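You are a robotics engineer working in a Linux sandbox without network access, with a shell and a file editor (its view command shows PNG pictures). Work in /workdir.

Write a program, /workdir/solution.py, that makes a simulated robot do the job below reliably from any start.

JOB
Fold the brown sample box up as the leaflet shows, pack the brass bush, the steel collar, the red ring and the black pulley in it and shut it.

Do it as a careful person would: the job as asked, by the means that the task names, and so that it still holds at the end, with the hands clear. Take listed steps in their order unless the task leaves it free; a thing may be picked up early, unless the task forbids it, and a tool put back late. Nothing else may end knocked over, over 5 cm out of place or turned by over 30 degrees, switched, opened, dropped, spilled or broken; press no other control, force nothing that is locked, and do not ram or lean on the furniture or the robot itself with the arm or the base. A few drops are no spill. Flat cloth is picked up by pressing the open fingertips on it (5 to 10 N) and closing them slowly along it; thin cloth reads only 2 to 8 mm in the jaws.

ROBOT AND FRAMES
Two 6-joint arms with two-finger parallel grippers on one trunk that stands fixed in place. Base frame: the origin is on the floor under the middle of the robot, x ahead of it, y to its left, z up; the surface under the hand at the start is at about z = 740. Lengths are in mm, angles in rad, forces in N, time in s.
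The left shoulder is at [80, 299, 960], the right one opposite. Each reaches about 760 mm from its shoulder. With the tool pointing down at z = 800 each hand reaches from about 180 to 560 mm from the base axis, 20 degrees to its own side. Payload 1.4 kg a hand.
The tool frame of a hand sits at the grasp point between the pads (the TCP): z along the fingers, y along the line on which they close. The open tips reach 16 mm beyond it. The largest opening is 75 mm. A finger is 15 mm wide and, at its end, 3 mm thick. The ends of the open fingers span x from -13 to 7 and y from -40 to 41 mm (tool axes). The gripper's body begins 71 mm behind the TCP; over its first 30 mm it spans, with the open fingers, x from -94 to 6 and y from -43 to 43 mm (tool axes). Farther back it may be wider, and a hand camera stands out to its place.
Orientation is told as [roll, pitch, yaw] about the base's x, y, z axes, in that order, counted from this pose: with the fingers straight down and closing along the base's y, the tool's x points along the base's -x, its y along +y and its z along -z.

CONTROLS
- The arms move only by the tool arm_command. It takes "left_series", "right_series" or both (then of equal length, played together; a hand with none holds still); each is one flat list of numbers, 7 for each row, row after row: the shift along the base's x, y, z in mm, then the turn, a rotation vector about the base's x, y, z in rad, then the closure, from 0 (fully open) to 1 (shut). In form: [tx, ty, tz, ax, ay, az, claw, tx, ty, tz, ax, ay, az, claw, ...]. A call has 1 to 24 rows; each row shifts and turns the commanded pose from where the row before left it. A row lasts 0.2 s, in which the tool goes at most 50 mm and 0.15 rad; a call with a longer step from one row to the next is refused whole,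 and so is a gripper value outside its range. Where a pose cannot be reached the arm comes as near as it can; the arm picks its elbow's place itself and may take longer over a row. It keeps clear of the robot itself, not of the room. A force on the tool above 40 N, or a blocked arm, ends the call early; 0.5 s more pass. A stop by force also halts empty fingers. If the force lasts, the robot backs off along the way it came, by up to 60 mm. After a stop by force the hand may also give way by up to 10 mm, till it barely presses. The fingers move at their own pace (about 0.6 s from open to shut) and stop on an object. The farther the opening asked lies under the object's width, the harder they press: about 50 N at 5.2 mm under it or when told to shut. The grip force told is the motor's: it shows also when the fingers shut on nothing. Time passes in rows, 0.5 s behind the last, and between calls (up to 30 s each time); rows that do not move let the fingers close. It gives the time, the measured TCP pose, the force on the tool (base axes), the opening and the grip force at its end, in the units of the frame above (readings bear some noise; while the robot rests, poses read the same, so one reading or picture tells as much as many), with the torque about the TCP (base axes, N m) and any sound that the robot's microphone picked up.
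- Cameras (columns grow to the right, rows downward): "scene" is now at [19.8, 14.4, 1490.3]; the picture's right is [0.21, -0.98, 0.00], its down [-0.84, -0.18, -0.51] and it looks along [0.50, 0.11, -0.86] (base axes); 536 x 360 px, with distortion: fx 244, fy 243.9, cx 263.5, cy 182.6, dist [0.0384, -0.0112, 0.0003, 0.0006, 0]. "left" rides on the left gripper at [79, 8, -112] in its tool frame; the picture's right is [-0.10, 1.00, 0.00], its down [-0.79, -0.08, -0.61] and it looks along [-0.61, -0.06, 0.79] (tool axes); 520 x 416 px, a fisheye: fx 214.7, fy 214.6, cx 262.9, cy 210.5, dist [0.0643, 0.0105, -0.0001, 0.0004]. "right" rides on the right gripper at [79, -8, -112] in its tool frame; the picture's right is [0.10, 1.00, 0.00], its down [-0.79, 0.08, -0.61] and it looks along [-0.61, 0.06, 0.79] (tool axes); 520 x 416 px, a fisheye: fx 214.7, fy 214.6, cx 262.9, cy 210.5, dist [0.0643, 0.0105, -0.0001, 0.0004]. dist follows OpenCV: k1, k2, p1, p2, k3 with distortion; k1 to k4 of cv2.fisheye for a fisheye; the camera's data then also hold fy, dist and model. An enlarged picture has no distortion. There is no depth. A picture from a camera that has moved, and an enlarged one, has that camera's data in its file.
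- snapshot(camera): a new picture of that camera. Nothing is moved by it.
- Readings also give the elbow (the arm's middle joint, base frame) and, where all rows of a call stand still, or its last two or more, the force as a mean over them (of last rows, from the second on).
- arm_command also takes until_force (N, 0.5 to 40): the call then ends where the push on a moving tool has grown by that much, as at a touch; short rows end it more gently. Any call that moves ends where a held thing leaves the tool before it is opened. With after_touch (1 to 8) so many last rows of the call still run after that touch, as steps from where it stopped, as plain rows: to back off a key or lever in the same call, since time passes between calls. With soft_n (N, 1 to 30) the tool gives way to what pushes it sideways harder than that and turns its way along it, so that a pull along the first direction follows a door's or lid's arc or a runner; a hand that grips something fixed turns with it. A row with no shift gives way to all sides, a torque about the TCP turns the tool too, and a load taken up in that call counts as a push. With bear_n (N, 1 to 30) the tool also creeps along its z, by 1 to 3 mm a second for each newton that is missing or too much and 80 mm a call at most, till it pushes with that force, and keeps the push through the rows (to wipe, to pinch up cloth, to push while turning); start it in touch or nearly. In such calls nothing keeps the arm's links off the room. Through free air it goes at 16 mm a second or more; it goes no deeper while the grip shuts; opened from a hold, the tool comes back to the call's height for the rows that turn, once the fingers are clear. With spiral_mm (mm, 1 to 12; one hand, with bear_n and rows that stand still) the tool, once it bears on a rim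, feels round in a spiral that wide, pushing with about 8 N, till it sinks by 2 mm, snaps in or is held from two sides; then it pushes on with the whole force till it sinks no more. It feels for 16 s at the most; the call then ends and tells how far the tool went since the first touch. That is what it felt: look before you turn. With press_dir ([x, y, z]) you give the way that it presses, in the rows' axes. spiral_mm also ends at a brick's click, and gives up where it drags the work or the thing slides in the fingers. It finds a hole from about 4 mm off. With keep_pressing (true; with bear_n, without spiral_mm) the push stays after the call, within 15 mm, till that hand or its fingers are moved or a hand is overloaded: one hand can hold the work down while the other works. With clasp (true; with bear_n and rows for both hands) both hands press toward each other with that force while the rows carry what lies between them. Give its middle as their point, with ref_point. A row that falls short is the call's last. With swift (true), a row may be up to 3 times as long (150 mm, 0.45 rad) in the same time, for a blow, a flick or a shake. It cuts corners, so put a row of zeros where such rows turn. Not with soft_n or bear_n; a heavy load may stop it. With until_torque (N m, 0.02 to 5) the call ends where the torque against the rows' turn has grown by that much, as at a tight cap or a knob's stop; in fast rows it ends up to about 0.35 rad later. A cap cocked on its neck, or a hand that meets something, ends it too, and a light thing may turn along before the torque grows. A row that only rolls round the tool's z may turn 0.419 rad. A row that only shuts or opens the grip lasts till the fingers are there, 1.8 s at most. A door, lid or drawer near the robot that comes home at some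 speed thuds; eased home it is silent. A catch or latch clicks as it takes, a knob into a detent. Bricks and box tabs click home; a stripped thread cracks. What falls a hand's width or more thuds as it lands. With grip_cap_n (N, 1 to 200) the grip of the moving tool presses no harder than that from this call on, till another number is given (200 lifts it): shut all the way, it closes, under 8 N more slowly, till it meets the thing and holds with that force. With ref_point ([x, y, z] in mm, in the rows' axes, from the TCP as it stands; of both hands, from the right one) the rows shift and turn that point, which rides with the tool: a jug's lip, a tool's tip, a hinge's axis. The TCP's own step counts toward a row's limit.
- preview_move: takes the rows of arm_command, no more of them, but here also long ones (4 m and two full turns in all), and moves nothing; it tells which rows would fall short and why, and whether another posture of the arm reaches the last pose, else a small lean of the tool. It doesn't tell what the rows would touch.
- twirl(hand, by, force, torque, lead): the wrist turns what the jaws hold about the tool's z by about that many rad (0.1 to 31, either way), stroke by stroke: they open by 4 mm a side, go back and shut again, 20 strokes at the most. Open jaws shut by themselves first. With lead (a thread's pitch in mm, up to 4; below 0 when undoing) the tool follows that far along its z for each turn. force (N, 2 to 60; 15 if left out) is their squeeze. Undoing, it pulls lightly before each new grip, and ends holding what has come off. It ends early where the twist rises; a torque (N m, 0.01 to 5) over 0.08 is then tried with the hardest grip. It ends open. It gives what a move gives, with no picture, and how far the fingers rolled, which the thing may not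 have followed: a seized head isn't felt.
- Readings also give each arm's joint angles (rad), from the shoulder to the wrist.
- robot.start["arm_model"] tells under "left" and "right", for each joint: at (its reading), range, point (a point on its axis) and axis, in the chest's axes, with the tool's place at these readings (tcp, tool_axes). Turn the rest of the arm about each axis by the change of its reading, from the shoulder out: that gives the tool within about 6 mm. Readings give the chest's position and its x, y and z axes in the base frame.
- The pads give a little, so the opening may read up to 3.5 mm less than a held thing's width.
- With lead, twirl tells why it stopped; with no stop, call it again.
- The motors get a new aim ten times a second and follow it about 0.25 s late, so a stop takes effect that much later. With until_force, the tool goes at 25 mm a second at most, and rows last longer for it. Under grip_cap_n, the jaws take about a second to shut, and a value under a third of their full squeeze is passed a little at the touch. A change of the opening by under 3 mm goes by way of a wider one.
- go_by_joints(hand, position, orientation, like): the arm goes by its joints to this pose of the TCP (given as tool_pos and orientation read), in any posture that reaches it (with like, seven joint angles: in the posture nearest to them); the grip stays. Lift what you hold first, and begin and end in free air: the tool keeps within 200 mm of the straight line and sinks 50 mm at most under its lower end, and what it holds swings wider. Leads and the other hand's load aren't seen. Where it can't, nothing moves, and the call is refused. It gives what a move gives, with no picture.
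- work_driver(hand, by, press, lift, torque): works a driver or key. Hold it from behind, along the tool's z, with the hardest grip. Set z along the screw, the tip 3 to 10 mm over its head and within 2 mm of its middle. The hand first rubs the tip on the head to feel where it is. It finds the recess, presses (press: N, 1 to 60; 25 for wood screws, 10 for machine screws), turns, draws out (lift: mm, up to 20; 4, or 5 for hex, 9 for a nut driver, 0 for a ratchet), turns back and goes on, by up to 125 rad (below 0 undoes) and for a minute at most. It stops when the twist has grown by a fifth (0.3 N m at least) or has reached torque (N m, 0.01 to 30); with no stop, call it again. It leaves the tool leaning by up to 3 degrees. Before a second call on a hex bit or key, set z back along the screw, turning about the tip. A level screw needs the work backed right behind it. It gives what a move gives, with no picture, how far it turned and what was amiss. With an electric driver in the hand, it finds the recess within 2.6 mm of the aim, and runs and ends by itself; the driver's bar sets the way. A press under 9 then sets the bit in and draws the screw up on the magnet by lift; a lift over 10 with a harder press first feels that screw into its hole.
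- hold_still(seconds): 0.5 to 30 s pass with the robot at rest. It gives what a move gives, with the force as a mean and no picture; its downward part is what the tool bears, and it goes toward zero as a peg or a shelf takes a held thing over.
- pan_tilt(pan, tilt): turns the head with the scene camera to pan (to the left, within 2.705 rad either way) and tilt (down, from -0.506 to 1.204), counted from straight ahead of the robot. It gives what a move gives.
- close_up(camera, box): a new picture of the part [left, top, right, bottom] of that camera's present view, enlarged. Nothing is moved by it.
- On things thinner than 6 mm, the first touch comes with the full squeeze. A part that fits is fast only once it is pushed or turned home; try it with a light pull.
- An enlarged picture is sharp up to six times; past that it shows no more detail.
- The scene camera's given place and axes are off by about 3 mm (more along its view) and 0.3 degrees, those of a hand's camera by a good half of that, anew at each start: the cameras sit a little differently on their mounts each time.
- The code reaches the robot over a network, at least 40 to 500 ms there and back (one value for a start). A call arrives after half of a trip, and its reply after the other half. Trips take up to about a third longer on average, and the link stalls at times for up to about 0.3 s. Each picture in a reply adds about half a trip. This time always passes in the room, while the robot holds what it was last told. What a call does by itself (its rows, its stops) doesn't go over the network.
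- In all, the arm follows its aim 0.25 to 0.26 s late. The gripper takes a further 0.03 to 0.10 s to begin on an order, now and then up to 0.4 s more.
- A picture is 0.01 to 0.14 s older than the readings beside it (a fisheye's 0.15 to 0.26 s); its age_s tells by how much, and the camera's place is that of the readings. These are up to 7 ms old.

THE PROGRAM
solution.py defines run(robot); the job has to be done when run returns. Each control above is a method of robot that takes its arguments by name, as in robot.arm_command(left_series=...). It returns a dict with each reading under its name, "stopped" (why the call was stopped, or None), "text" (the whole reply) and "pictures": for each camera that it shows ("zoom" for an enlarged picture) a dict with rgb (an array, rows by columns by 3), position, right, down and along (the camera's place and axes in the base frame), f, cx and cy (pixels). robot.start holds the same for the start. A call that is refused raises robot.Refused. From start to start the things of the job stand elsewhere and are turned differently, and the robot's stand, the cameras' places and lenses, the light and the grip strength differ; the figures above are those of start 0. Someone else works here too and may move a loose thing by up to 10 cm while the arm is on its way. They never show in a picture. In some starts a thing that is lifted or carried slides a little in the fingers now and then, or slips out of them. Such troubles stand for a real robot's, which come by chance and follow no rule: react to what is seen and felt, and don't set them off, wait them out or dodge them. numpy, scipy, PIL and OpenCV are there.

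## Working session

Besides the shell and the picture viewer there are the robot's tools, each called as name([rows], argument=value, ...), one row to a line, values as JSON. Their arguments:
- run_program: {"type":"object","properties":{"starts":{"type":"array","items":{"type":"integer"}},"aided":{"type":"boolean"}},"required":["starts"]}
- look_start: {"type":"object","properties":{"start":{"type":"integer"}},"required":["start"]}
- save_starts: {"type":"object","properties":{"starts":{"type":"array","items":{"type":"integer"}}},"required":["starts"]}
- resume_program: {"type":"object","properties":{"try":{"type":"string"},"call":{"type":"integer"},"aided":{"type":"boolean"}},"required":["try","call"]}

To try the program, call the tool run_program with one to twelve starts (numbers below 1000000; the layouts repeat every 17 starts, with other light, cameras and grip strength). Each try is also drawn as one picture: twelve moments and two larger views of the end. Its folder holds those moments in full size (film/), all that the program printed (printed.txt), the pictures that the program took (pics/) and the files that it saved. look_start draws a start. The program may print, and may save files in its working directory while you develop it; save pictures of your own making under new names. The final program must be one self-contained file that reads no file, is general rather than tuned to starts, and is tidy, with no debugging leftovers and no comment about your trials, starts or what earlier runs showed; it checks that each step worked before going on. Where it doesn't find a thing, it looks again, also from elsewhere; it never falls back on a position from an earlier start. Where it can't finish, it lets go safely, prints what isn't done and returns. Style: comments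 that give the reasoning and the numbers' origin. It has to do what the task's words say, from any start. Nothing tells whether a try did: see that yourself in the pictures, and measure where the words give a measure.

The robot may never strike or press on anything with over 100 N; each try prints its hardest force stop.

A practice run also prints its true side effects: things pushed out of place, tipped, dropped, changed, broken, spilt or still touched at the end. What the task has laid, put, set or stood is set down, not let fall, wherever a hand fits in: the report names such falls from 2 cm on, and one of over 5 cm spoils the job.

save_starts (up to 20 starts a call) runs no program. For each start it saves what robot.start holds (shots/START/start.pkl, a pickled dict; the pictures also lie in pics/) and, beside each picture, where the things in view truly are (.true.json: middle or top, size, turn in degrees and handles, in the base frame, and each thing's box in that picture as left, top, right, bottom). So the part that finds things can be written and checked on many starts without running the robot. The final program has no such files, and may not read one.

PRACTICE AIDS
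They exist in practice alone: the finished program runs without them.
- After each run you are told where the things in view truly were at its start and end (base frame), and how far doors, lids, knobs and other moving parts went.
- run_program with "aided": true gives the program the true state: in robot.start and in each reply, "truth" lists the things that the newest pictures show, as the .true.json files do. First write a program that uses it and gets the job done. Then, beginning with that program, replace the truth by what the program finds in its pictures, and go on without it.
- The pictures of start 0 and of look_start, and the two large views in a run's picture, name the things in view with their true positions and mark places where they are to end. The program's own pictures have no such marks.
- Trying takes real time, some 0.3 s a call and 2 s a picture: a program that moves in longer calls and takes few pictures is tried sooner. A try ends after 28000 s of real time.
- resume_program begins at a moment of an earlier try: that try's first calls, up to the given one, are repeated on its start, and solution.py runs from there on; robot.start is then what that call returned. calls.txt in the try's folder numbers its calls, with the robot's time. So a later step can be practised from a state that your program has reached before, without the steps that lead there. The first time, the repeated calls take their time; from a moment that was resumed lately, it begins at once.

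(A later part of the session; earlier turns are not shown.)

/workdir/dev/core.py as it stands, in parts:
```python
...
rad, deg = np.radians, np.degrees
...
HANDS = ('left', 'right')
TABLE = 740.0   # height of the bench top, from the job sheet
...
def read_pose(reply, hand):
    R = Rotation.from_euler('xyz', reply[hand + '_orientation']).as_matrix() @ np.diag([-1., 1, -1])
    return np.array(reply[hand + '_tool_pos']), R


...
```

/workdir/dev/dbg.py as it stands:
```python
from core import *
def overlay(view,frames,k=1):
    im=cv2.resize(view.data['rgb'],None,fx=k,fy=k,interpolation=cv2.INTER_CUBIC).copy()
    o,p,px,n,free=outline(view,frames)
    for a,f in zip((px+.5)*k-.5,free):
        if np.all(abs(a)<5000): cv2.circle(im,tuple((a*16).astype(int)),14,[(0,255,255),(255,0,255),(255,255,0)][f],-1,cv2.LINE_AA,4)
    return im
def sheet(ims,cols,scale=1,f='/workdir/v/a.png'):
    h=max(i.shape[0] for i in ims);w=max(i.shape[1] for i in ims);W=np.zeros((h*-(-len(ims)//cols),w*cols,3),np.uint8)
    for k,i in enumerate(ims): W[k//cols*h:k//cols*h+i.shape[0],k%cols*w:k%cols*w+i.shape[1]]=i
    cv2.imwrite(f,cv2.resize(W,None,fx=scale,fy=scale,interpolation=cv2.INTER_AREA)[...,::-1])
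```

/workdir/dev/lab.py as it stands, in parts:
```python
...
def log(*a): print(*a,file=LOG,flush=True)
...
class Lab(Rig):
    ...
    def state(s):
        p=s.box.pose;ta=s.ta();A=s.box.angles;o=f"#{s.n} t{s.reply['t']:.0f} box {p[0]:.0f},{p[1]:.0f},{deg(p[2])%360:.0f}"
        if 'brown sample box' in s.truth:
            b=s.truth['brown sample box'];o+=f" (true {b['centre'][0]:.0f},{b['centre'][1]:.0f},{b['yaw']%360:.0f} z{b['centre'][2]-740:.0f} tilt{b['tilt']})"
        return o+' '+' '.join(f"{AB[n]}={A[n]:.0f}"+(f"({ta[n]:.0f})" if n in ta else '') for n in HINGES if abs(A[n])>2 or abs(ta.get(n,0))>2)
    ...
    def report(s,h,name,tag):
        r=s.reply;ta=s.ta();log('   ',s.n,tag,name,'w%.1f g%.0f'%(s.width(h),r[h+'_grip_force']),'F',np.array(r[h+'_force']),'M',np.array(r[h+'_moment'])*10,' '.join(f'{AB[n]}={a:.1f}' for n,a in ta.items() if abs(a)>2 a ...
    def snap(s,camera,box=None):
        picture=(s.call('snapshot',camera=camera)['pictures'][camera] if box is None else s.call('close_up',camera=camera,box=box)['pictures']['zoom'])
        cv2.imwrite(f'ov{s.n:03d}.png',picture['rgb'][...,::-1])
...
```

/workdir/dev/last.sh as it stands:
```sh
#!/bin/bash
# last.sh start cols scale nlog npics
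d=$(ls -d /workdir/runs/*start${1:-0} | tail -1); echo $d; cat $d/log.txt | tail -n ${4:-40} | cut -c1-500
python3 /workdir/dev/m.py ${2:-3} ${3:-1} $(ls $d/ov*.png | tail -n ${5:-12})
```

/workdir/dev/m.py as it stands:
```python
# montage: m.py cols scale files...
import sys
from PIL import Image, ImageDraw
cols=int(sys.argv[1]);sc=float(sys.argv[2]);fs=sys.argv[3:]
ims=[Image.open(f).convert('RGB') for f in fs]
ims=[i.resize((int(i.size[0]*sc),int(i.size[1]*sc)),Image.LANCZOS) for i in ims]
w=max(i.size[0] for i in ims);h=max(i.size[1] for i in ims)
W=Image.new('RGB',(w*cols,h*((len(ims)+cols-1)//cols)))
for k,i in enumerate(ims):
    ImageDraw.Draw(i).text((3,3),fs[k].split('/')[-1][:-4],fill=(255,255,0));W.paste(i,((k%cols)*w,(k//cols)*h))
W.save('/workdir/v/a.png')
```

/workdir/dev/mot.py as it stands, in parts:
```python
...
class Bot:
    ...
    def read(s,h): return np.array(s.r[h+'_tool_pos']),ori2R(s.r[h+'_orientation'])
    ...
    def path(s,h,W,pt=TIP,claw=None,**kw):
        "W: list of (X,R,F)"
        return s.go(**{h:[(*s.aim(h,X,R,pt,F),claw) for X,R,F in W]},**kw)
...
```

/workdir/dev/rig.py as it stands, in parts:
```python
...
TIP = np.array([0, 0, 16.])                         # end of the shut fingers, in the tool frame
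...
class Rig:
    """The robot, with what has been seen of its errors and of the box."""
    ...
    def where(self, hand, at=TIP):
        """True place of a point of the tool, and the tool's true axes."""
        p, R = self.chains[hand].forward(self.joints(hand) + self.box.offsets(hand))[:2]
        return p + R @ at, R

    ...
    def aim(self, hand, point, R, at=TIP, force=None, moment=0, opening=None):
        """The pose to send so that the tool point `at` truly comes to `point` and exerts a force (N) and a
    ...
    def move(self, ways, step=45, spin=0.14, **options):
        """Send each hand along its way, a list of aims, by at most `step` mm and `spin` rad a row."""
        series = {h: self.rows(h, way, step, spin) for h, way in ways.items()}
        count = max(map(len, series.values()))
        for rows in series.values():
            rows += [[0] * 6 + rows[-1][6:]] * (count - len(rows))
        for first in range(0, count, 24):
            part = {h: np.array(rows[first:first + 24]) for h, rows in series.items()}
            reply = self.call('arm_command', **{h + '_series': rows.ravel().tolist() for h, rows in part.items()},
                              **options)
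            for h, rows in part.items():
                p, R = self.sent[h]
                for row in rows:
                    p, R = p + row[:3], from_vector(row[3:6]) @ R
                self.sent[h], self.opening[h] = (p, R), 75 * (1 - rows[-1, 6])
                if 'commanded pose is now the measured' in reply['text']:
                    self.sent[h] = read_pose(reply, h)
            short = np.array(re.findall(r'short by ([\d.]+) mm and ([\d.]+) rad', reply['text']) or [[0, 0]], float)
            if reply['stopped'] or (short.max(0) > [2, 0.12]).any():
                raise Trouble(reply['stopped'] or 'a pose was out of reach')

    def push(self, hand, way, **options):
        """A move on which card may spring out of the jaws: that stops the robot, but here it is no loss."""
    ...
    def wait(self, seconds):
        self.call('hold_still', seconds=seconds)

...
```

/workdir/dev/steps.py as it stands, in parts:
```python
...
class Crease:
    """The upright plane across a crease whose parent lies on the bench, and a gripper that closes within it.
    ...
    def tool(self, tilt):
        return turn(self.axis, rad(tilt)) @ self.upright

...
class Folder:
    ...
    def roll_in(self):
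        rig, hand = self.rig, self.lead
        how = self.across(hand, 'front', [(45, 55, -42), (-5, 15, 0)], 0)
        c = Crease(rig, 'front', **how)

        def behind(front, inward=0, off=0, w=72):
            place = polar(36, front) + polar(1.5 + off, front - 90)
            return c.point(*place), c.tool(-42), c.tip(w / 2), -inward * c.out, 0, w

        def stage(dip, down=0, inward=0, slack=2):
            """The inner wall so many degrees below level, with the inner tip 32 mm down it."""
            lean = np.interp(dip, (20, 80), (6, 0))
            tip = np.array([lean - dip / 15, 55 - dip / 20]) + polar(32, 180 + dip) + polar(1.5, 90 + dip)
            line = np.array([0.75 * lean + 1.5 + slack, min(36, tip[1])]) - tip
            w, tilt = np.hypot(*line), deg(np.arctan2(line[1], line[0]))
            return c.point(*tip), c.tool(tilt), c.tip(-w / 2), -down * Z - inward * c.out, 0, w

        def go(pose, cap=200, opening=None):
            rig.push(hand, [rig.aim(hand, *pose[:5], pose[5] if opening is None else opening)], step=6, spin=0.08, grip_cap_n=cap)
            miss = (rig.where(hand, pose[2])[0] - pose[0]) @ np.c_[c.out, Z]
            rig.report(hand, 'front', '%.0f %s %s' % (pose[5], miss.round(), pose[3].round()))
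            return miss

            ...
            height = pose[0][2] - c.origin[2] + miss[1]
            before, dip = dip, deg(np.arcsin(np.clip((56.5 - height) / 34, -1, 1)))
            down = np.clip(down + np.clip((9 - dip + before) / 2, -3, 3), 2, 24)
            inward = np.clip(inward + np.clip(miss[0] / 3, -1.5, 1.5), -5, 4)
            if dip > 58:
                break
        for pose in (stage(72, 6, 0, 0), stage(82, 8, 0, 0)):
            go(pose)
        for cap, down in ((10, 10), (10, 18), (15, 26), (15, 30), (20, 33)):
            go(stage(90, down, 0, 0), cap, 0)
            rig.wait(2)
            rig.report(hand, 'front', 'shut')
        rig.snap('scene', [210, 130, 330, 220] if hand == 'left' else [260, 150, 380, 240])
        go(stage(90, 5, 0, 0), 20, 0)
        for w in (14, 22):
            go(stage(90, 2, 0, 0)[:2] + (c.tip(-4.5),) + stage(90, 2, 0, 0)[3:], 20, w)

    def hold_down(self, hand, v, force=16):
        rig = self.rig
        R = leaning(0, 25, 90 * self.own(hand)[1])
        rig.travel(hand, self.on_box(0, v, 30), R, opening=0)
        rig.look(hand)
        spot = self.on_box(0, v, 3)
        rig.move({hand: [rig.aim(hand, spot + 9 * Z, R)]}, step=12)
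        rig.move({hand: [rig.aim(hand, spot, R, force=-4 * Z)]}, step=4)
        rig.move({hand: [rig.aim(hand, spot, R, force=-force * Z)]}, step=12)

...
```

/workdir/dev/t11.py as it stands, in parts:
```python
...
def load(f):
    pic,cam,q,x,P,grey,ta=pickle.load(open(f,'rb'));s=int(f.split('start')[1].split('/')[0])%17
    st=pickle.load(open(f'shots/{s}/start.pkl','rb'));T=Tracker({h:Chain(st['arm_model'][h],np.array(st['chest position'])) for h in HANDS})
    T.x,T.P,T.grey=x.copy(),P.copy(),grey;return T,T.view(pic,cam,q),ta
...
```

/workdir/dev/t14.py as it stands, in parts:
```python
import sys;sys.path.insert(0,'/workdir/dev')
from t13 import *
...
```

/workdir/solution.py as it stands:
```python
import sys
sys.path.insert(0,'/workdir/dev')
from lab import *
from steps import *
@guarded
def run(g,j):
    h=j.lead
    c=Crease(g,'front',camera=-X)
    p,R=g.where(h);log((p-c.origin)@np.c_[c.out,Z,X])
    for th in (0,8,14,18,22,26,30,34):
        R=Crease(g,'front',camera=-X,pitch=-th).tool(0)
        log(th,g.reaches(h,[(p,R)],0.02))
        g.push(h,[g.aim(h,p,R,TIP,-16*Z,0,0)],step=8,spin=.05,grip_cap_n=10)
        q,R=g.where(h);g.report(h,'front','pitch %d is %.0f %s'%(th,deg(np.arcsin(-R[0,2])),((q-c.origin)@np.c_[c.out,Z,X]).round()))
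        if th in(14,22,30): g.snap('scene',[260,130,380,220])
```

View /workdir/v/a.png

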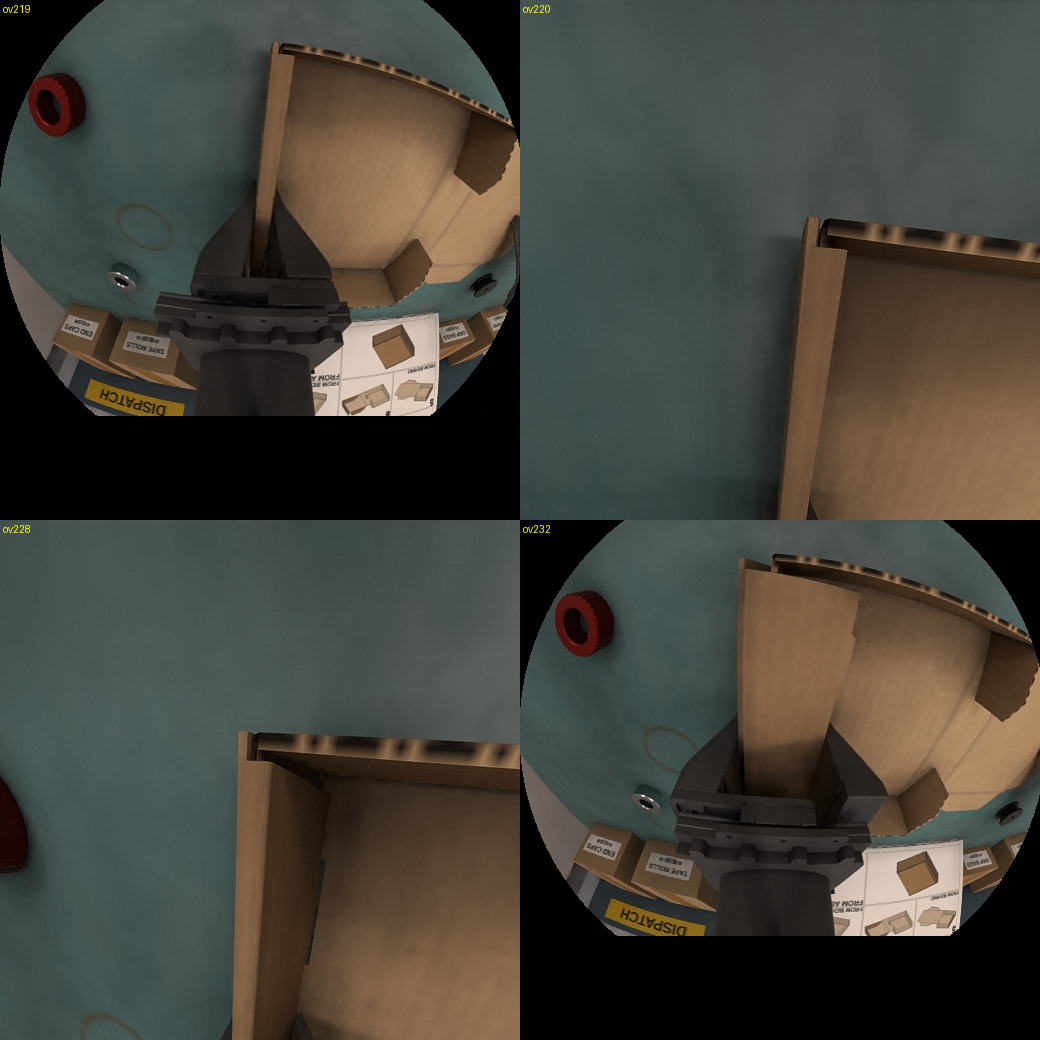

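```bash
cd /workdir; ls runs/002_start0/pics runs/003_start0/pics runs/004_start0/pics | head -60; cat runs/002_start0/solution.py | head -40
```

```text
runs/002_start0/pics:
000_left.json
000_left.png
000_right.json
000_right.png
000_scene.json
000_scene.png
002_scene.json
002_scene.png
003_zoom.json
003_zoom.png
004_zoom.json
004_zoom.png
005_zoom.json
005_zoom.png
006_zoom.json
006_zoom.png
007_zoom.json
007_zoom.png
008_zoom.json
008_zoom.png

runs/003_start0/pics:
000_left.json
000_left.png
000_right.json
000_right.png
000_scene.json
000_scene.png

runs/004_start0/pics:
000_left.json
000_left.png
000_right.json
000_right.png
000_scene.json
000_scene.png
003_scene.json
003_scene.png
004_zoom.json
004_zoom.png
005_zoom.json
005_zoom.png
006_right.json
006_right.png
008_zoom.json
008_zoom.png
009_zoom.json
009_zoom.png
012_zoom.json
012_zoom.png
013_zoom.json
013_zoom.png
import numpy as np
def run(robot):
    s=robot.start
    def mv(l,r):
        n=10
        dl=(np.array(l)-s['left_tool_pos'])/n; dr=(np.array(r)-s['right_tool_pos'])/n
        return robot.arm_command(left_series=(list(dl)+[0,0,0,0])*n,right_series=(list(dr)+[0,0,0,0])*n)
    r=mv([250,550,1000],[250,-450,1000])
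    print(r['text'], r.keys(), r['pictures'].keys())
    r=robot.snapshot(camera='scene')
    r=robot.close_up(camera='scene',box=[200,30,345,145])
    r=robot.close_up(camera='scene',box=[208,45,275,95])
    r=robot.close_up(camera='scene',box=[268,50,335,100])
    r=robot.close_up(camera='scene',box=[208,78,275,128])
    r=robot.close_up(camera='scene',box=[262,85,329,135])
    r=robot.close_up(camera='scene',box=[190,130,350,245])
    print(r['text'],{k:v for k,v in r['pictures']['zoom'].items() if k!='rgb'})
```

```bash
cd /workdir; python3 dev/m.py 2 1.2 runs/002_start0/pics/00[4567]_zoom.png; cp v/a.png v/b.png; python3 dev/m.py 3 1 runs/004_start0/pics/*zoom.png
```

```text
(no output)
```

View /workdir/v/b.png

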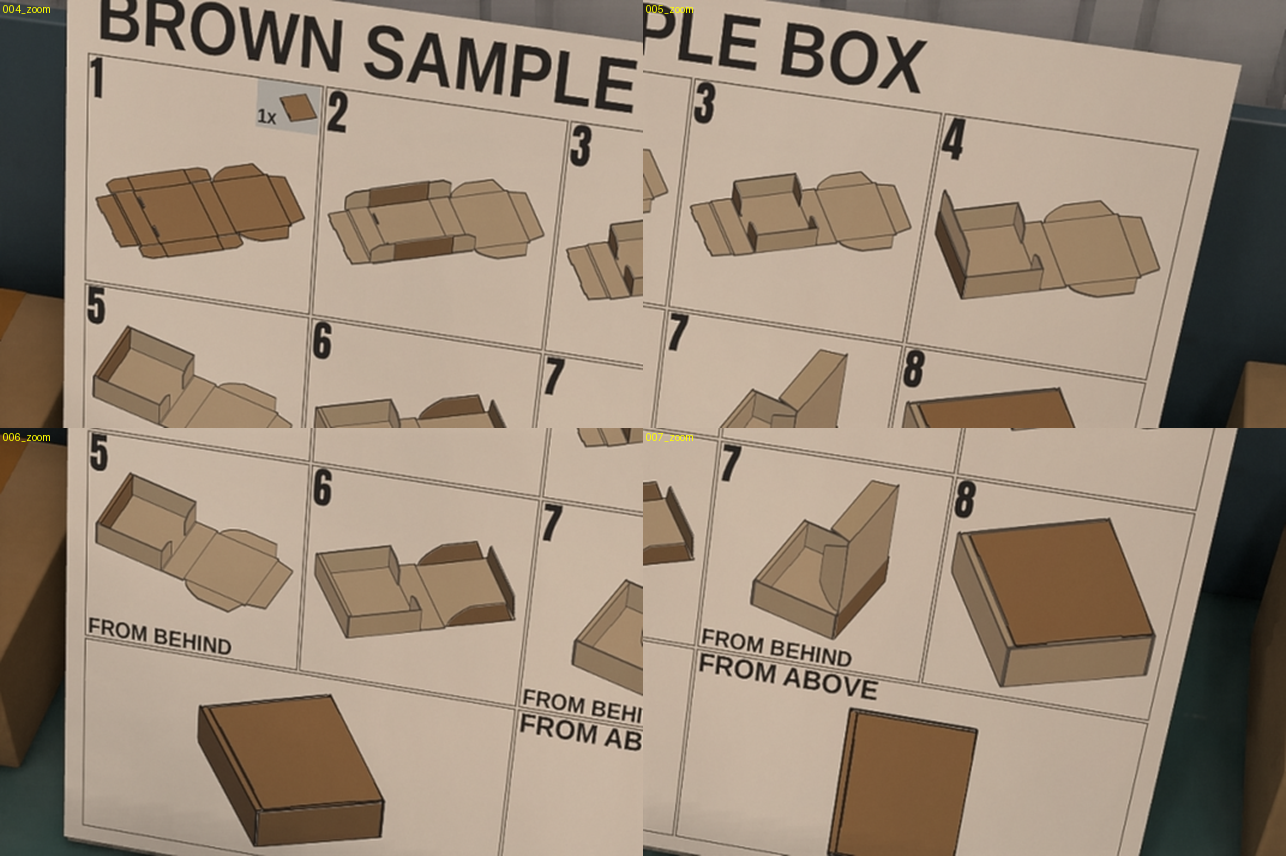

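```bash
cd /workdir; for r in 035 036 042 043 044; do for d in runs/${r}_*; do echo "## $d"; grep -E "to=" $d/log.txt | sed -E 's/ F \[[^]]*\] M \[[^]]*\]//; s/s[-+]=[0-9.]+(\([0-9]+\))? ?//g; s/(fe|be)[-+]=[0-9.]+(\([0-9]+\))? ?//g; s/ box [0-9,-]+ \(true[^)]*\)//' | cut -c1-130; done; done
```

```text
## runs/035_start0
    217 held inner w47.5 g8 to=17.0 in=25.0
  look left 0.99 146 d0 #221 t468 to=4(3) in=6(8) 
  look left 0.98 136 d0 #223 t470 to=3(3) in=7(8) 
    229 held inner w41.8 g8 to=13.1 in=42.4
  look left 0.99 147 d0 #233 t491 to=8(3) in=12(19) 
  look left 0.98 190 d0 #235 t493 to=8(3) in=12(19) 
    239 pinched inner w2.2 g50 to=12.3 in=41.0
    241 up front w2.2 g50 to=12.0 fr=79.1 in=48.4
  look left 0.98 184 d0 #245 t511 fr=43(42) to=17(7) in=19(32) 
== front #245 t511 fr=43(42) to=17(7) in=19(32) 
  look left 0.98 115 d0 #247 t514 fr=43(42) to=16(7) in=20(32) 
    248 [43. 34.] front w44.7 g0 to=8.9 fr=67.7 in=40.6
    250 [ 7. 36.] front w44.7 g0 to=9.1 fr=94.8 in=40.8
    252 [10. 46.] front w44.4 g0 to=13.2 fr=96.9 in=49.9
    254 [ 7. 53.] front w39.2 g0 to=14.6 fr=97.2 in=52.8
    256 [-6. 53.] front w25.7 g0 to=15.1 fr=97.1 in=55.8
    258 [-19.  53.] front w9.5 g1 to=15.1 fr=96.6 in=58.9
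END #259 t525 fr=43(97) to=16(15) in=20(59) 
## runs/036_start0
    217 held inner w47.5 g9 to=22.3 in=18.8
  look left 0.99 145 d0 #221 t468 to=2(6) in=8(4) 
  look left 0.99 135 d0 #223 t470 to=2(6) in=8(4) 
    227 shut inner w44.2 g6 to=3.4 in=8.1
    229 held inner w42.9 g7 to=18.7 in=35.6
  look left 0.99 144 d0 #233 t488 to=3(6) in=17(15) 
  look left 0.98 189 d0 #235 t490 to=3(6) in=16(15) 
    239 pinched inner w2.2 g50 to=17.5 in=35.6
    241 over front w2.0 g50 to=19.4 in=117.9 
    243 up front w2.0 g50 to=12.7 fr=58.3 in=75.1 
  look left 0.98 166 d0 #247 t514 fr=30(28) to=9(9) in=65(67) 
== front #247 t514 fr=30(28) to=9(9) in=65(67) 
  look left 0.99 167 d0 #249 t519 fr=24(23) to=9(9) in=71(67) 
    250 [44. 26.] front w50.6 g1 to=9.1 fr=27.2 in=67.0 
    252 [ 3. 54.] front w48.0 g0 to=9.1 fr=81.7 in=62.7 
    254 [-10.  54.] front w43.8 g0 to=8.8 fr=95.8 in=55.4 
    256 [-10.  53.] front w42.5 g0 to=8.8 fr=96.3 in=59.2 
    258 [-12.  54.] front w39.4 g0 to=9.9 fr=96.9 in=61.0 
    260 [-17.  54.] front w33.0 g0 to=10.9 fr=96.7 in=63.7 
    262 [-21.  53.] front w25.1 g4 to=11.4 fr=96.2 in=65.6 
    264 [-19.  53.] front w14.3 g1 to=12.4 fr=96.0 in=65.9 
    266 [-18.  53.] front w0.0 g5 to=12.7 fr=95.5 in=67.3 
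END #267 t533 fr=24(96) to=9(13) in=71(67) 
## runs/042_start11
    161 held inner w47.5 g12 to=25.8 in=17.0
  look right 1.00 145 d0 #165 t342 to=2(7) in=13(3) 
  look right 1.00 135 d0 #167 t345 to=2(7) in=12(3) 
    172 shut inner w50.6 g8 to=7.1 in=3.3
    174 held inner w43.0 g9 to=22.6 in=33.7
  look right 1.00 147 d0 #178 t369 to=3(8) in=18(14) 
  look right 1.00 187 d0 #180 t372 to=3(8) in=18(14) 
    184 pinched inner w2.2 g55 fr=2.4 to=21.6 in=29.1
    186 over front w2.0 g55 to=23.7 in=115.7 
    187 up front w2.2 g55 fr=83.8 to=9.9 in=39.0 
  look right 0.99 124 d0 #192 t401 fr=44(45) to=9(10) in=65(64) 
== front #192 t401 fr=44(45) to=9(10) in=65(64) 
  look right 0.96 149 d0 #194 t406 fr=43(45) to=9(10) in=67(64) 
    197 72[1. 0.] front w72.0 g0 fr=58.8 to=10.5 in=64.0 
    199 72[-1.  1.] front w72.2 g1 fr=78.3 to=10.5 in=64.0 
    201 50[-5.  6.] front w50.2 g1 fr=86.0 to=10.4 in=63.6 
    203 43[-5.  4.] front w43.4 g0 fr=90.0 to=10.5 in=65.4 
    205 40[-3.  6.] front w40.5 g1 fr=92.6 to=10.4 in=70.8 
    207 36[-4. 10.] front w36.5 g1 fr=92.4 to=11.1 in=78.3 
    209 32[-6. 16.] front w33.5 g5 fr=92.2 to=11.9 in=81.4 
    211 27[-5. 22.] front w28.8 g13 fr=91.8 to=9.1 in=88.3 
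    213 22[-5. 28.] front w24.7 g15 fr=91.6 to=8.6 in=92.3 
    215 15[-4. 33.] front w19.1 g26 fr=91.2 to=4.5 in=101.8 
    217 6[ 0. 36.] front w8.5 g38 fr=90.6 to=14.5 in=121.3 
    219 1[ 2. 36.] front w8.3 g36 fr=90.6 to=14.5 in=122.5 
END #220 t436 fr=43(91) to=9(14) in=67(123) 
## runs/043_start11
  look right 0.95 148 d0 #194 t406 fr=43(45) to=9(10) in=67(64) 
    197 72 [0. 0.] [ 0.  1. -0.] front w72.2 g1 fr=60.4 to=10.5 in=64.0 
    198 72 [-1.  1.] [ 0.  3. -0.] front w72.2 g1 fr=74.6 to=10.5 in=64.0 
    199 50 [-4.  5.] [ 0.  2. -0.] front w50.2 g0 fr=82.1 to=11.0 in=67.6 
    200 49 [-0.  2.] [ 0.  1. -1.] front w49.7 g2 fr=81.4 to=11.3 in=73.7 
    201 42 [-2.  4.] [ 0.  0. -6.] front w42.1 g2 fr=93.0 to=10.7 in=74.8 
    202 40 [-2.  6.] [-0. -1. -7.] front w40.3 g2 fr=93.1 to=12.1 in=77.7 
    203 39 [-1.  7.] [-0. -1. -9.] front w39.4 g3 fr=92.9 to=12.4 in=79.2 
    204 38 [-1.  7.] [ -0.  -2. -12.] front w39.2 g2 fr=93.0 to=13.1 in=79.8 
    205 38 [-1.  7.] [ -0.  -2. -15.] front w38.5 g4 fr=92.5 to=13.9 in=81.6 
    206 37 [-1.  7.] [ -0.  -2. -18.] front w38.3 g3 fr=92.3 to=14.0 in=83.5 
    207 37 [-0.  7.] [ -0.  -2. -21.] front w37.4 g7 fr=91.9 to=14.0 in=86.9 
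    208 36 [-0.  7.] [ -0.  -2. -22.] front w37.1 g5 fr=91.7 to=14.0 in=89.4 
    209 35 [  8. -26.] [ -0.  -2. -22.] front w35.3 g2 fr=89.6 to=30.3 in=118.7 
    212 14 [-3. -7.] [ 0.  1. -4.] front w13.5 g6 fr=90.5 to=49.6 in=123.6 
    213 5 [-3. -5.] [ 0.  1. -3.] front w8.5 g41 fr=90.6 to=56.4 in=122.8 
    214 shut front w8.5 g41 fr=90.6 to=57.3 in=122.0 
    215 shut front w8.5 g40 fr=90.6 to=57.7 in=121.6 
END #216 t441 fr=43(91) to=9(58) in=67(122) 
## runs/044_start11
  look right 0.97 150 d0 #194 t406 fr=43(45) to=9(10) in=67(64) 
    197 72 [1. 1.] [ 0.  1. -0.] front w72.0 g0 fr=60.3 to=10.5 in=64.0 
    198 72 [-0.  1.] [ 0.  3. -0.] front w72.2 g1 fr=73.8 to=10.5 in=64.0 
    199 50 [-1.  4.] [ 0.  2. -0.] front w50.2 g0 fr=75.0 to=11.7 in=76.0 
    200 44 [1. 2.] [ 0.  0. -1.] front w44.3 g0 fr=76.4 to=11.7 in=76.3 
    201 39 [2. 6.] [-0. -2. -4.] front w39.4 g2 fr=81.6 to=11.2 in=76.8 
    202 39 [-0.  5.] [-0. -1. -7.] front w39.6 g2 fr=84.0 to=11.8 in=76.8 
    203 38 [-1.  5.] [ -0.  -1. -10.] front w38.9 g5 fr=86.0 to=12.1 in=77.9 
    204 37 [-2.  4.] [ -0.  -2. -13.] front w38.9 g4 fr=88.1 to=12.1 in=81.0 
    205 36 [-4.  4.] [ -0.  -2. -14.] front w37.4 g9 fr=91.4 to=11.2 in=84.5 
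    206 34 [-4.  6.] [ -0.  -4. -16.] front w36.4 g12 fr=92.4 to=10.2 in=87.1 
    207 34 [-3.  6.] [ -0.  -5. -19.] front w35.8 g9 fr=92.1 to=11.3 in=87.9 
    208 33 [-3.  6.] [ -0.  -5. -22.] front w35.6 g8 fr=91.9 to=12.2 in=88.9 
    209 33 [ 14. -25.] [ -0.  -5. -24.] front w32.9 g2 fr=90.5 to=34.7 in=129.4 
    210 17 [ 2. -7.] [ 0.  0. -6.] front w17.6 g4 fr=90.4 to=38.9 in=126.8 
    212 13 [ 4. -8.] [ 0.  0. -8.] front w12.2 g8 fr=90.6 to=51.5 in=123.2 
    213 9 [ 3. -7.] [  0.   0. -10.] front w11.5 g6 fr=90.5 to=53.1 in=122.3 
    214 shut front w8.8 g11 fr=90.6 to=58.9 in=120.5 
    215 9 [ 4. -9.] [  0.   0. -18.] front w8.8 g11 fr=90.5 to=59.7 in=119.7 
    216 shut front w8.8 g11 fr=90.5 to=60.1 in=119.4 
    217 9 [  4. -10.] [  0.   0. -26.] front w9.0 g10 fr=90.5 to=60.3 in=119.1 
    218 shut front w9.0 g11 fr=90.5 to=60.6 in=118.9 
    219 9 [  5. -14.] [  0.   0. -30.] front w9.2 g12 fr=90.5 to=60.7 in=118.8 
    220 shut front w9.0 g11 fr=90.5 to=60.8 in=118.7 
    221 9 [  4. -16.] [  0.   0. -33.] front w8.5 g36 fr=90.5 to=60.7 in=118.8 
    222 shut front w8.5 g36 fr=90.5 to=60.7 in=118.8 
    224 9 [ 4. -9.] [ 0.  0. -5.] front w8.5 g36 fr=90.5 to=60.0 in=119.4 
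    225 9 [ 4. -3.] [ 0.  0. -2.] front w9.2 g22 fr=90.6 to=55.6 in=123.2 
    226 9 [ 5. -2.] [ 0.  0. -2.] front w22.0 g2 fr=89.5 to=47.6 in=113.6 
END #226 t464 fr=43(90) to=9(48) in=67(114) 
```

```bash
cd /workdir
cat > solution.py <<'E'
import sys
sys.path.insert(0,'/workdir/dev')
from lab import *
from steps import *
@guarded
def run(g,j):
    h=j.lead
    c=Crease(g,'front',camera=-X)
    loc=lambda p:((p-c.origin)@np.c_[c.out,Z,X]).round()
    p,R=g.where(h);log(loc(p))
    R0=c.tool(0);C=np.array([-90,0,-71.])
    for s in (10,25,40,55):
        g.push(h,[g.aim(h,p-s*X,R0,TIP,-4*Z-6*X,0,12)],step=8,spin=.05)
        g.report(h,'front','slide %s'%loc(g.where(h)[0]))
    p=p-58*X
    for th,up in ((8,2),(16,6),(24,10),(27,10)):
        R=Crease(g,'front',camera=-X,pitch=-th).tool(0)
        g.push(h,[g.aim(h,p+up*Z,R,TIP,-4*Z,0,11)],step=8,spin=.05)
        q,Q=g.where(h);g.report(h,'front','pitch %d is %.0f %s C %s'%(th,deg(np.arcsin(-Q[0,2])),loc(q),loc(g.where(h,C)[0])))
    pc=p+10*Z+R@(C-TIP);pc[2]=TABLE+53;log(loc(pc))
    for F in (5,10,15,20,25,30,34,38):
        g.push(h,[g.aim(h,pc,R,C,-F*Z,0,0)],step=6,spin=.05,grip_cap_n=8)
        q,Q=g.where(h);g.report(h,'front','F %d is %.0f %s C %s'%(F,deg(np.arcsin(-Q[0,2])),loc(q),loc(g.where(h,C)[0])))
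        if F in(20,34): g.snap('scene',[260,130,380,220])
    g.push(h,[g.aim(h,pc,R,C,-5*Z,0,0)],step=15)
    for w in (14,24,40):
        g.push(h,[g.aim(h,pc+5*Z,R,C,None,0,w)],step=15);g.report(h,'front','open')
    g.snap(h)
E
```

```text
(no output)
```

resume_program(try="044_start11", call=218, aided=true)

```text
start 11: the program ran to its end; ended at 486 s after 23 calls; force stops 0; side effects: sample box front is still touched; sample box inner is still touched; sample box right dust is still touched; sample box right side is still touched; picture: runs/047_start11/film.png
truly, at the start (base frame, mm): brown sample box middle [439.0, -64.0, 741.0], turned 21.0 degrees; brass bush middle [475.0, 361.0, 750.0], turned -2.0 degrees; brown sample box inside top [438.0, -62.0, 743.0], turned 21.0 degrees; steel collar middle [533.0, -351.0, 748.0], turned -146.0 degrees; red ring middle [325.0, -337.0, 749.0], turned 52.0 degrees; black pulley middle [552.0, 215.0, 749.0], turned -129.0 degrees; brown sample box left side middle [331.0, -105.0, 741.0], turned to 0.0 degrees (shut 90.0, open 0.0); brown sample box left front ear middle [367.0, -201.0, 741.0], turned to -0.0 degrees (shut 90.0, open 0.0); brown sample box left back ear middle [296.0, -11.0, 741.0], turned to 0.0 degrees (shut 90.0, open 0.0); brown sample box front wall middle [474.0, -158.0, 741.0], turned to -0.0 degrees (shut 90.0, open 0.0); brown sample box wall top middle [484.0, -184.0, 741.0], turned to -0.0 degrees (shut 90.0, open 0.0); brown sample box inner wall middle [493.0, -209.0, 741.0], turned to 0.0 degrees (shut 90.0, open 0.0); brown sample box back wall middle [404.0, 30.0, 741.0], turned to -0.0 degrees (shut 90.0, open 0.0); brown sample box left lid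 wing middle [270.0, 86.0, 741.0], turned to 0.0 degrees (shut 90.0, open 0.0); brown sample box lid flap middle [338.0, 205.0, 741.0], turned to 0.0 degrees (shut 90.0, open 0.0); brown sample box right side middle [547.0, -23.0, 741.0], turned to 0.0 degrees (shut 90.0, open 0.0)
truly, at the end (base frame, mm): brown sample box middle [339.0, -127.0, 741.0], turned 7.0 degrees; brass bush middle [475.0, 361.0, 750.0], turned -2.0 degrees; brown sample box inside top [338.0, -125.0, 743.0], turned 7.0 degrees; steel collar middle [533.0, -351.0, 748.0], turned -146.0 degrees; red ring middle [325.0, -337.0, 749.0], turned 52.0 degrees; black pulley middle [552.0, 215.0, 749.0], turned -129.0 degrees; brown sample box inner wall middle [346.0, -185.0, 778.0], turned to 97.4 degrees (shut 90.0, open 0.0); brown sample box wall top middle [348.0, -204.0, 792.0], turned to 40.4 degrees (shut 90.0, open 0.0); brown sample box front wall middle [348.0, -205.0, 766.0], turned to 86.6 degrees (shut 90.0, open 0.0); brown sample box left front ear middle [284.0, -208.0, 767.0], turned to 89.2 degrees (shut 90.0, open 0.0); brown sample box right lid wing middle [419.0, 83.0, 742.0], turned to 0.8 degrees (shut 90.0, open 0.0); brown sample box right front ear middle [411.0, -192.0, 767.0], turned to 89.2 degrees (shut 90.0, open 0.0); brown sample box lid flap middle [304.0, 158.0, 742.0], turned to 0.3 degrees (shut 90.0, open 0.0); brown sample box left side middle [246.0, -138.0, 766.0], turned to 86.7 degrees (shut 90.0, open 0.0); brown sample box right side middle [431.0, -116.0, 766.0], turned to 86.7 degrees (shut 90.0, open 0.0); brown sample box lid middle [315.0, 68.0, 741.0], turned to -0.0 degrees (shut 90.0, open 0.0)
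truly, parts that move: brown sample box left side turns from 90 (shut) to 0 (open) degrees: 0 at the start, 0 to 89.3 on the way, 86.7 at the end; brown sample box left front ear turns from 90 (shut) to 0 (open) degrees: -0 at the start, -0 to 90 on the way, 89.2 at the end; brown sample box left back ear turns from 90 (shut) to 0 (open) degrees: 0 at the start, 0 to 0 on the way, 0 at the end; brown sample box front wall turns from 90 (shut) to 0 (open) degrees: -0 at the start, -0 to 90.5 on the way, 86.6 at the end; brown sample box wall top turns from 90 (shut) to 0 (open) degrees: -0 at the start, -0 to 60.6 on the way, 40.4 at the end; brown sample box inner wall turns from 90 (shut) to 0 (open) degrees: 0 at the start, 0 to 120.8 on the way, 97.4 at the end; brown sample box back wall turns from 90 (shut) to 0 (open) degrees: -0 at the start, -0 to -0 on the way, -0 at the end; brown sample box left lid wing turns from 90 (shut) to 0 (open) degrees: 0 at the start, 0 to 0.4 on the way, 0.4 at the end
```

```bash
cd /workdir; dev/last.sh 11 3 0.8 60 6 | cut -c1-230
```

```text
/workdir/runs/047_start11
resumed 0.0 /workdir/runs/046_start11/state.pkl call 220
[ 1.  8. -2.]
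    221 slide [ 11.   6. -56.] front w12.1 g4 F [-1.1  0.6  0.7] M [ 0.4 -1.  -1. ] s-=88.2 fe-=90.0 fr=90.5 to=55.7 in=120.8 s+=88.2 fe+=90.0
    222 slide [ 14.   6. -76.] front w11.9 g2 F [1.7 0.5 0.3] M [-0.1 -0.3 -0.7] s-=88.2 fe-=90.0 fr=90.5 to=56.3 in=120.3 s+=88.2 fe+=90.0
    223 slide [ 13.   6. -89.] front w11.9 g3 F [ 0.7  1.  -0.1] M [ 0.4 -0.3 -1. ] s-=88.2 fe-=90.0 fr=90.5 to=56.9 in=120.2 s+=88.2 fe+=90.0
    224 slide [  16.    6. -109.] front w11.7 g2 F [ 1.9  0.  -0.4] M [ 0.6  0.  -0.4] s-=88.2 fe-=89.9 fr=90.4 to=57.3 in=119.5 s+=88.2 fe+=89.9
    225 pitch 8 is 10 [ 19.   9. -72.] C [12. 79. 32.] front w11.5 g5 F [-2.7 -2.3  1.2] M [0.  0.5 1.1] s-=88.2 fe-=90.0 fr=90.5 to=57.8 in=119.9 s+=88.2 fe+=90.0
    226 pitch 16 is 16 [ 20.  13. -65.] C [12. 71. 46.] front w11.9 g7 F [-3.5 -3.   1.7] M [ 0.7 -1.   0.9] s-=88.2 fe-=90.0 fr=90.5 to=58.5 in=119.7 s+=88.2 fe+=90.0
    227 pitch 24 is 24 [ 20.  24. -62.] C [12. 67. 55.] front w11.7 g5 F [-4.8 -2.1  3.9] M [ 0.8 -3.6  1.7] s-=88.2 fe-=90.0 fr=90.5 to=58.5 in=119.5 s+=88.2 fe+=90.0
    228 pitch 27 is 26 [ 19.  27. -61.] C [11. 65. 59.] front w11.5 g6 F [-3.2 -3.9  6.9] M [ 1.3 -5.4  1.3] s-=88.2 fe-=90.0 fr=90.5 to=58.5 in=119.5 s+=88.2 fe+=90.0
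[ 4. 52. 59.]
    229 F 5 is 27 [ 19.  28. -62.] C [11. 64. 58.] front w11.7 g5 F [-2.5 -3.8  8.2] M [ 1.9 -8.9  2.1] s-=88.2 fe-=90.0 fr=90.5 to=58.4 in=119.4 s+=88.2 fe+=90.0
    230 F 10 is 27 [ 19.  27. -61.] C [11. 63. 59.] front w11.7 g6 F [ 0.9 -3.2 13. ] M [  2.7 -13.    1.4] s-=88.1 fe-=90.0 fr=90.5 to=58.4 in=119.4 s+=88.2 fe+=90.0
    231 F 15 is 27 [ 19.  27. -62.] C [11. 62. 58.] front w11.5 g5 F [-0.2 -3.3 17.5] M [  4.5 -17.    0.7] s-=88.1 fe-=90.0 fr=90.5 to=58.4 in=119.4 s+=88.2 fe+=90.0
    232 F 20 is 27 [ 19.  26. -62.] C [11. 61. 58.] front w11.7 g5 F [-0.3 -3.9 22.1] M [  5.7 -21.6   0.7] s-=88.1 fe-=89.9 fr=90.5 to=58.4 in=119.3 s+=88.1 fe+=89.9
    234 F 25 is 28 [ 19.  25. -64.] C [12. 60. 56.] front w11.7 g6 F [ 1.6 -3.4 26.7] M [  4.7 -24.6   0.9] s-=88.1 fe-=89.9 fr=90.4 to=58.3 in=119.2 s+=88.1 fe+=89.9
    235 F 30 is 29 [ 19.  23. -66.] C [12. 56. 55.] front w11.9 g6 F [ 1.7 -2.4 28.8] M [  4.7 -27.9   1.1] s-=88.1 fe-=89.9 fr=90.4 to=58.2 in=119.2 s+=88.1 fe+=89.9
    236 F 34 is 29 [ 19.  22. -67.] C [12. 55. 54.] front w11.9 g5 F [ 2.4 -3.2 33.8] M [  5.5 -31.2   0.7] s-=88.1 fe-=89.9 fr=90.4 to=58.2 in=119.2 s+=88.1 fe+=89.9
    238 F 38 is 29 [ 19.  21. -67.] C [12. 54. 54.] front w11.9 g6 F [ 3.3 -2.9 37.3] M [  6.4 -34.8   0.8] s-=88.1 fe-=89.9 fr=90.4 to=58.2 in=119.2 s+=88.0 fe+=89.9
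    240 open front w15.1 g6 F [-2.6 -3.8  2.2] M [ 0.6 -3.   0.9] s-=87.7 fe-=89.8 fr=90.4 to=52.6 in=120.2 s+=87.6 fe+=89.8
    241 open front w24.3 g1 F [ 0.7 -2.8  1.6] M [ 1.3 -3.1 -0.5] s-=87.4 fe-=89.5 fr=89.3 to=47.6 in=113.1 s+=87.4 fe+=89.5
    242 open front w40.3 g1 F [-0.7 -1.   2.4] M [ 0.6 -1.7 -0.4] s-=86.7 fe-=89.2 fr=86.5 to=40.4 in=97.4 s+=86.7 fe+=89.2
END #243 t485 box 393,-106,357 (true 339,-127,7 z1 tilt0) fr=43(86) to=9(40) in=67(97) s+=81(87) fe+=78(89) be+=75(74) s-=79(87) fe-=78(89) be-=79(77)
```

```bash
cd /workdir; cat > dev/t15.py <<'E'
import sys,pickle,numpy as np
sys.path.insert(0,'/workdir/dev')
from steps import *
f=open(f'/workdir/runs/{sys.argv[1]}/state.pkl','rb');h=sys.argv[2]
while True:
    try: key,blob=pickle.load(f)
    except Exception: break
    d=pickle.loads(blob);r=d['reply']
    print(d['n'],r['t'],r[h+'_tool_pos'],r[h+'_force'],r.get('stopped'))
E
python3 dev/t15.py 044_start11 left | sed -n 1,40p | cut -c1-150
```

```text
192 402.0 [407.4, 140.3, 755.1] [0.7, 0.6, 15.9] None
193 406.2 [407.4, 140.4, 755.1] [-1.4, -0.6, 16.6] None
194 406.2 [407.4, 140.4, 755.1] [-1.4, -0.6, 16.6] None
195 408.2 [407.4, 140.2, 755.0] [-0.6, -0.2, 17.0] None
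196 409.3 [407.4, 140.3, 755.1] [0.4, -0.5, 16.3] None
197 411.3 [407.4, 140.4, 755.0] [0.1, -1.2, 16.5] None
198 412.9 [407.4, 140.3, 755.0] [-0.2, 0.1, 16.3] None
199 414.4 [407.4, 140.4, 755.0] [-0.5, 0.7, 16.9] None
200 415.7 [407.4, 140.4, 755.0] [-0.2, 0.1, 16.5] None
201 417.3 [407.5, 140.4, 755.0] [1.0, -0.7, 15.3] None
202 418.6 [407.4, 140.3, 755.0] [-0.1, -0.3, 16.1] None
203 420.5 [407.5, 140.3, 755.0] [0.9, -0.1, 15.7] None
204 421.9 [407.5, 140.3, 755.0] [-0.3, 0.0, 16.4] None
205 423.3 [407.6, 140.4, 755.0] [0.5, -0.9, 15.8] None
206 424.7 [407.5, 140.3, 755.0] [0.4, 0.2, 15.2] None
207 426.1 [407.6, 140.3, 755.0] [-0.6, -0.1, 16.3] None
208 427.2 [407.6, 140.3, 755.0] [-0.6, 0.5, 16.2] None
209 429.0 [407.4, 140.2, 755.1] [0.2, 0.0, 16.3] None
210 431.7 [407.9, 139.5, 755.2] [-0.6, -0.3, 15.9] None
211 433.3 [406.5, 134.6, 761.0] [0.1, 0.6, 0.3] stopped in row 2 (right hand): the held thing left the tool; the commanded pose is now the measured on
212 435.1 [406.9, 137.4, 758.9] [-1.3, 0.3, -0.2] None
213 436.2 [406.9, 137.5, 758.9] [-1.6, 0.5, 0.5] None
214 439.2 [406.9, 137.6, 758.7] [-0.5, -0.3, 0.5] None
215 440.8 [406.8, 137.6, 758.7] [0.0, -0.4, 0.3] None
216 443.7 [406.8, 137.6, 758.6] [-1.0, 0.1, 0.8] None
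217 445.2 [406.7, 137.6, 758.6] [0.9, -0.6, -0.1] None
218 448.1 [406.7, 137.7, 758.5] [-0.9, -0.8, 0.3] None
219 449.4 [406.7, 137.7, 758.5] [0.0, 0.1, 0.9] None
220 452.4 [406.7, 137.7, 758.4] [-0.9, 0.0, -0.5] None
221 453.7 [406.7, 137.6, 758.4] [-0.4, -0.8, 0.9] None
222 456.7 [406.7, 137.7, 758.4] [0.4, -0.3, 0.5] None
223 456.7 [406.7, 137.7, 758.4] [0.4, -0.3, 0.5] None
224 460.3 [406.7, 137.6, 758.5] [0.2, -0.7, 1.8] None
225 462.2 [406.7, 137.5, 758.6] [-0.9, 0.8, 1.8] None
226 464.2 [406.8, 137.6, 758.5] [0.0, 0.6, 0.9] None
```

```bash
cd /workdir
python3 - <<'E'
import re
p='/workdir/dev/rig.py';s=open(p).read()
s=s.replace("""                if 'commanded pose is now the measured' in reply['text']:
                    self.sent[h] = read_pose(reply, h)
""","""            if 'commanded pose is now the measured' in reply['text']:
                # A stop takes the load off both arms; one that only holds the work down has to bear on it again.
                idle = {h: [(*self.sent[h], None)] for h in HANDS if h not in ways}
                self.sent = {h: read_pose(reply, h) for h in HANDS}
                if idle:
                    self.move(idle, step=6)
""")
open(p,'w').write(s)
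p='/workdir/dev/steps.py';s=open(p).read()
a=s.index("        for cap, down in ((10, 10)");b=s.index("    def hold_down")
s=s[:a]+"""        go(stage(90, 8, 0, 0), 10, 0)
        rig.wait(2)
        rig.report(hand, 'front', 'shut')

"""+s[b:]
s=s.replace("[(45, 55, -42), (-5, 15, 0)], 0)","[(45, 55, -42), (-5, 15, 0)], 50)")
open(p,'w').write(s)
E
cat > solution.py <<'E'
import sys
sys.path.insert(0,'/workdir/dev')
from lab import *
from steps import *
@guarded
def run(g,j):
    h=j.lead
    j.roll_in()
    c=Crease(g,'front',camera=-X)
    loc=lambda p:((p-c.origin)@np.c_[c.out,Z,X]).round()
    p,R=g.where(h);log(loc(p),g.n)
    C=np.array([-90,0,-71.])
    for th,up in ((8,2),(16,6),(24,10),(27,10)):
        R=Crease(g,'front',camera=-X,pitch=-th).tool(0)
        g.push(h,[g.aim(h,p+up*Z,R,TIP,-4*Z,0,11)],step=8,spin=.05)
        q,Q=g.where(h);g.report(h,'front','pitch %d is %.0f %s C %s'%(th,deg(np.arcsin(-Q[0,2])),loc(q),loc(g.where(h,C)[0])))
    pc=p+10*Z+R@(C-TIP);pc[2]=TABLE+53;log(loc(pc))
    for F in (5,10,15,20,25,30,34,38):
        g.push(h,[g.aim(h,pc,R,C,-F*Z,0,0)],step=6,spin=.05,grip_cap_n=8)
        q,Q=g.where(h);g.report(h,'front','F %d is %.0f %s C %s'%(F,deg(np.arcsin(-Q[0,2])),loc(q),loc(g.where(h,C)[0])))
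        if F in(20,34): g.snap('scene',[260,130,380,220])
    g.push(h,[g.aim(h,pc,R,C,-5*Z,0,0)],step=15)
    for w in (14,24,40):
        g.push(h,[g.aim(h,pc+5*Z,R,C,None,0,w)],step=15);g.report(h,'front','open')
    g.snap(h)
E
```

```text
(no output)
```

resume_program(try="042_start11", call=192, aided=true)

```text
start 11: the program ran to its end; ended at 472 s after 45 calls; force stops 0; side effects: sample box front is still touched; sample box inner is still touched; sample box lid is still touched; picture: runs/048_start11/film.png
truly, at the start (base frame, mm): brown sample box middle [439.0, -64.0, 741.0], turned 21.0 degrees; brass bush middle [475.0, 361.0, 750.0], turned -2.0 degrees; brown sample box inside top [438.0, -62.0, 743.0], turned 21.0 degrees; steel collar middle [533.0, -351.0, 748.0], turned -146.0 degrees; red ring middle [325.0, -337.0, 749.0], turned 52.0 degrees; black pulley middle [552.0, 215.0, 749.0], turned -129.0 degrees; brown sample box left side middle [331.0, -105.0, 741.0], turned to 0.0 degrees (shut 90.0, open 0.0); brown sample box left front ear middle [367.0, -201.0, 741.0], turned to -0.0 degrees (shut 90.0, open 0.0); brown sample box left back ear middle [296.0, -11.0, 741.0], turned to 0.0 degrees (shut 90.0, open 0.0); brown sample box front wall middle [474.0, -158.0, 741.0], turned to -0.0 degrees (shut 90.0, open 0.0); brown sample box wall top middle [484.0, -184.0, 741.0], turned to -0.0 degrees (shut 90.0, open 0.0); brown sample box inner wall middle [493.0, -209.0, 741.0], turned to 0.0 degrees (shut 90.0, open 0.0); brown sample box back wall middle [404.0, 30.0, 741.0], turned to -0.0 degrees (shut 90.0, open 0.0); brown sample box left lid wing middle [270.0, 86.0, 741.0], turned to 0.0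 degrees (shut 90.0, open 0.0); brown sample box lid flap middle [338.0, 205.0, 741.0], turned to 0.0 degrees (shut 90.0, open 0.0); brown sample box right side middle [547.0, -23.0, 741.0], turned to 0.0 degrees (shut 90.0, open 0.0)
truly, at the end (base frame, mm): brown sample box middle [403.0, -105.0, 741.0], turned -2.0 degrees; brass bush middle [475.0, 361.0, 750.0], turned -2.0 degrees; brown sample box inside top [403.0, -103.0, 743.0], turned -2.0 degrees; steel collar middle [533.0, -351.0, 748.0], turned -146.0 degrees; red ring middle [325.0, -337.0, 749.0], turned 52.0 degrees; black pulley middle [552.0, 215.0, 749.0], turned -129.0 degrees; brown sample box left front ear middle [337.0, -177.0, 767.0], turned to 89.2 degrees (shut 90.0, open 0.0); brown sample box lid flap middle [412.0, 182.0, 742.0], turned to 0.3 degrees (shut 90.0, open 0.0); brown sample box inner wall middle [401.0, -165.0, 783.0], turned to 119.6 degrees (shut 90.0, open 0.0); brown sample box lid middle [409.0, 91.0, 741.0], turned to -0.0 degrees (shut 90.0, open 0.0); brown sample box front wall middle [400.0, -183.0, 766.0], turned to 86.4 degrees (shut 90.0, open 0.0); brown sample box wall top middle [400.0, -184.0, 793.0], turned to 9.1 degrees (shut 90.0, open 0.0); brown sample box left side middle [310.0, -102.0, 766.0], turned to 86.8 degrees (shut 90.0, open 0.0); brown sample box left lid wing middle [304.0, 98.0, 742.0], turned to 0.4 degrees (shut 90.0, open 0.0); brown sample box right front ear middle [464.0, -181.0, 767.0], turned to 89.2 degrees (shut 90.0, open 0.0); brown sample box right lid wing middle [514.0, 91.0, 742.0], turned to 0.3 degrees (shut 90.0, open 0.0)
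truly, parts that move: brown sample box left side turns from 90 (shut) to 0 (open) degrees: 0 at the start, 0 to 92.2 on the way, 86.8 at the end; brown sample box left front ear turns from 90 (shut) to 0 (open) degrees: -0 at the start, -0 to 108 on the way, 89.2 at the end; brown sample box left back ear turns from 90 (shut) to 0 (open) degrees: 0 at the start, 0 to 0 on the way, 0 at the end; brown sample box front wall turns from 90 (shut) to 0 (open) degrees: -0 at the start, -0 to 86.4 on the way, 86.4 at the end; brown sample box wall top turns from 90 (shut) to 0 (open) degrees: -0 at the start, -10.3 to 10.5 on the way, 9.1 at the end; brown sample box inner wall turns from 90 (shut) to 0 (open) degrees: 0 at the start, 0 to 121.7 on the way, 119.6 at the end; brown sample box back wall turns from 90 (shut) to 0 (open) degrees: -0 at the start, -0 to -0 on the way, -0 at the end; brown sample box left lid wing turns from 90 (shut) to 0 (open) degrees: 0 at the start, 0 to 0.4 on the way, 0.4 at the end
```

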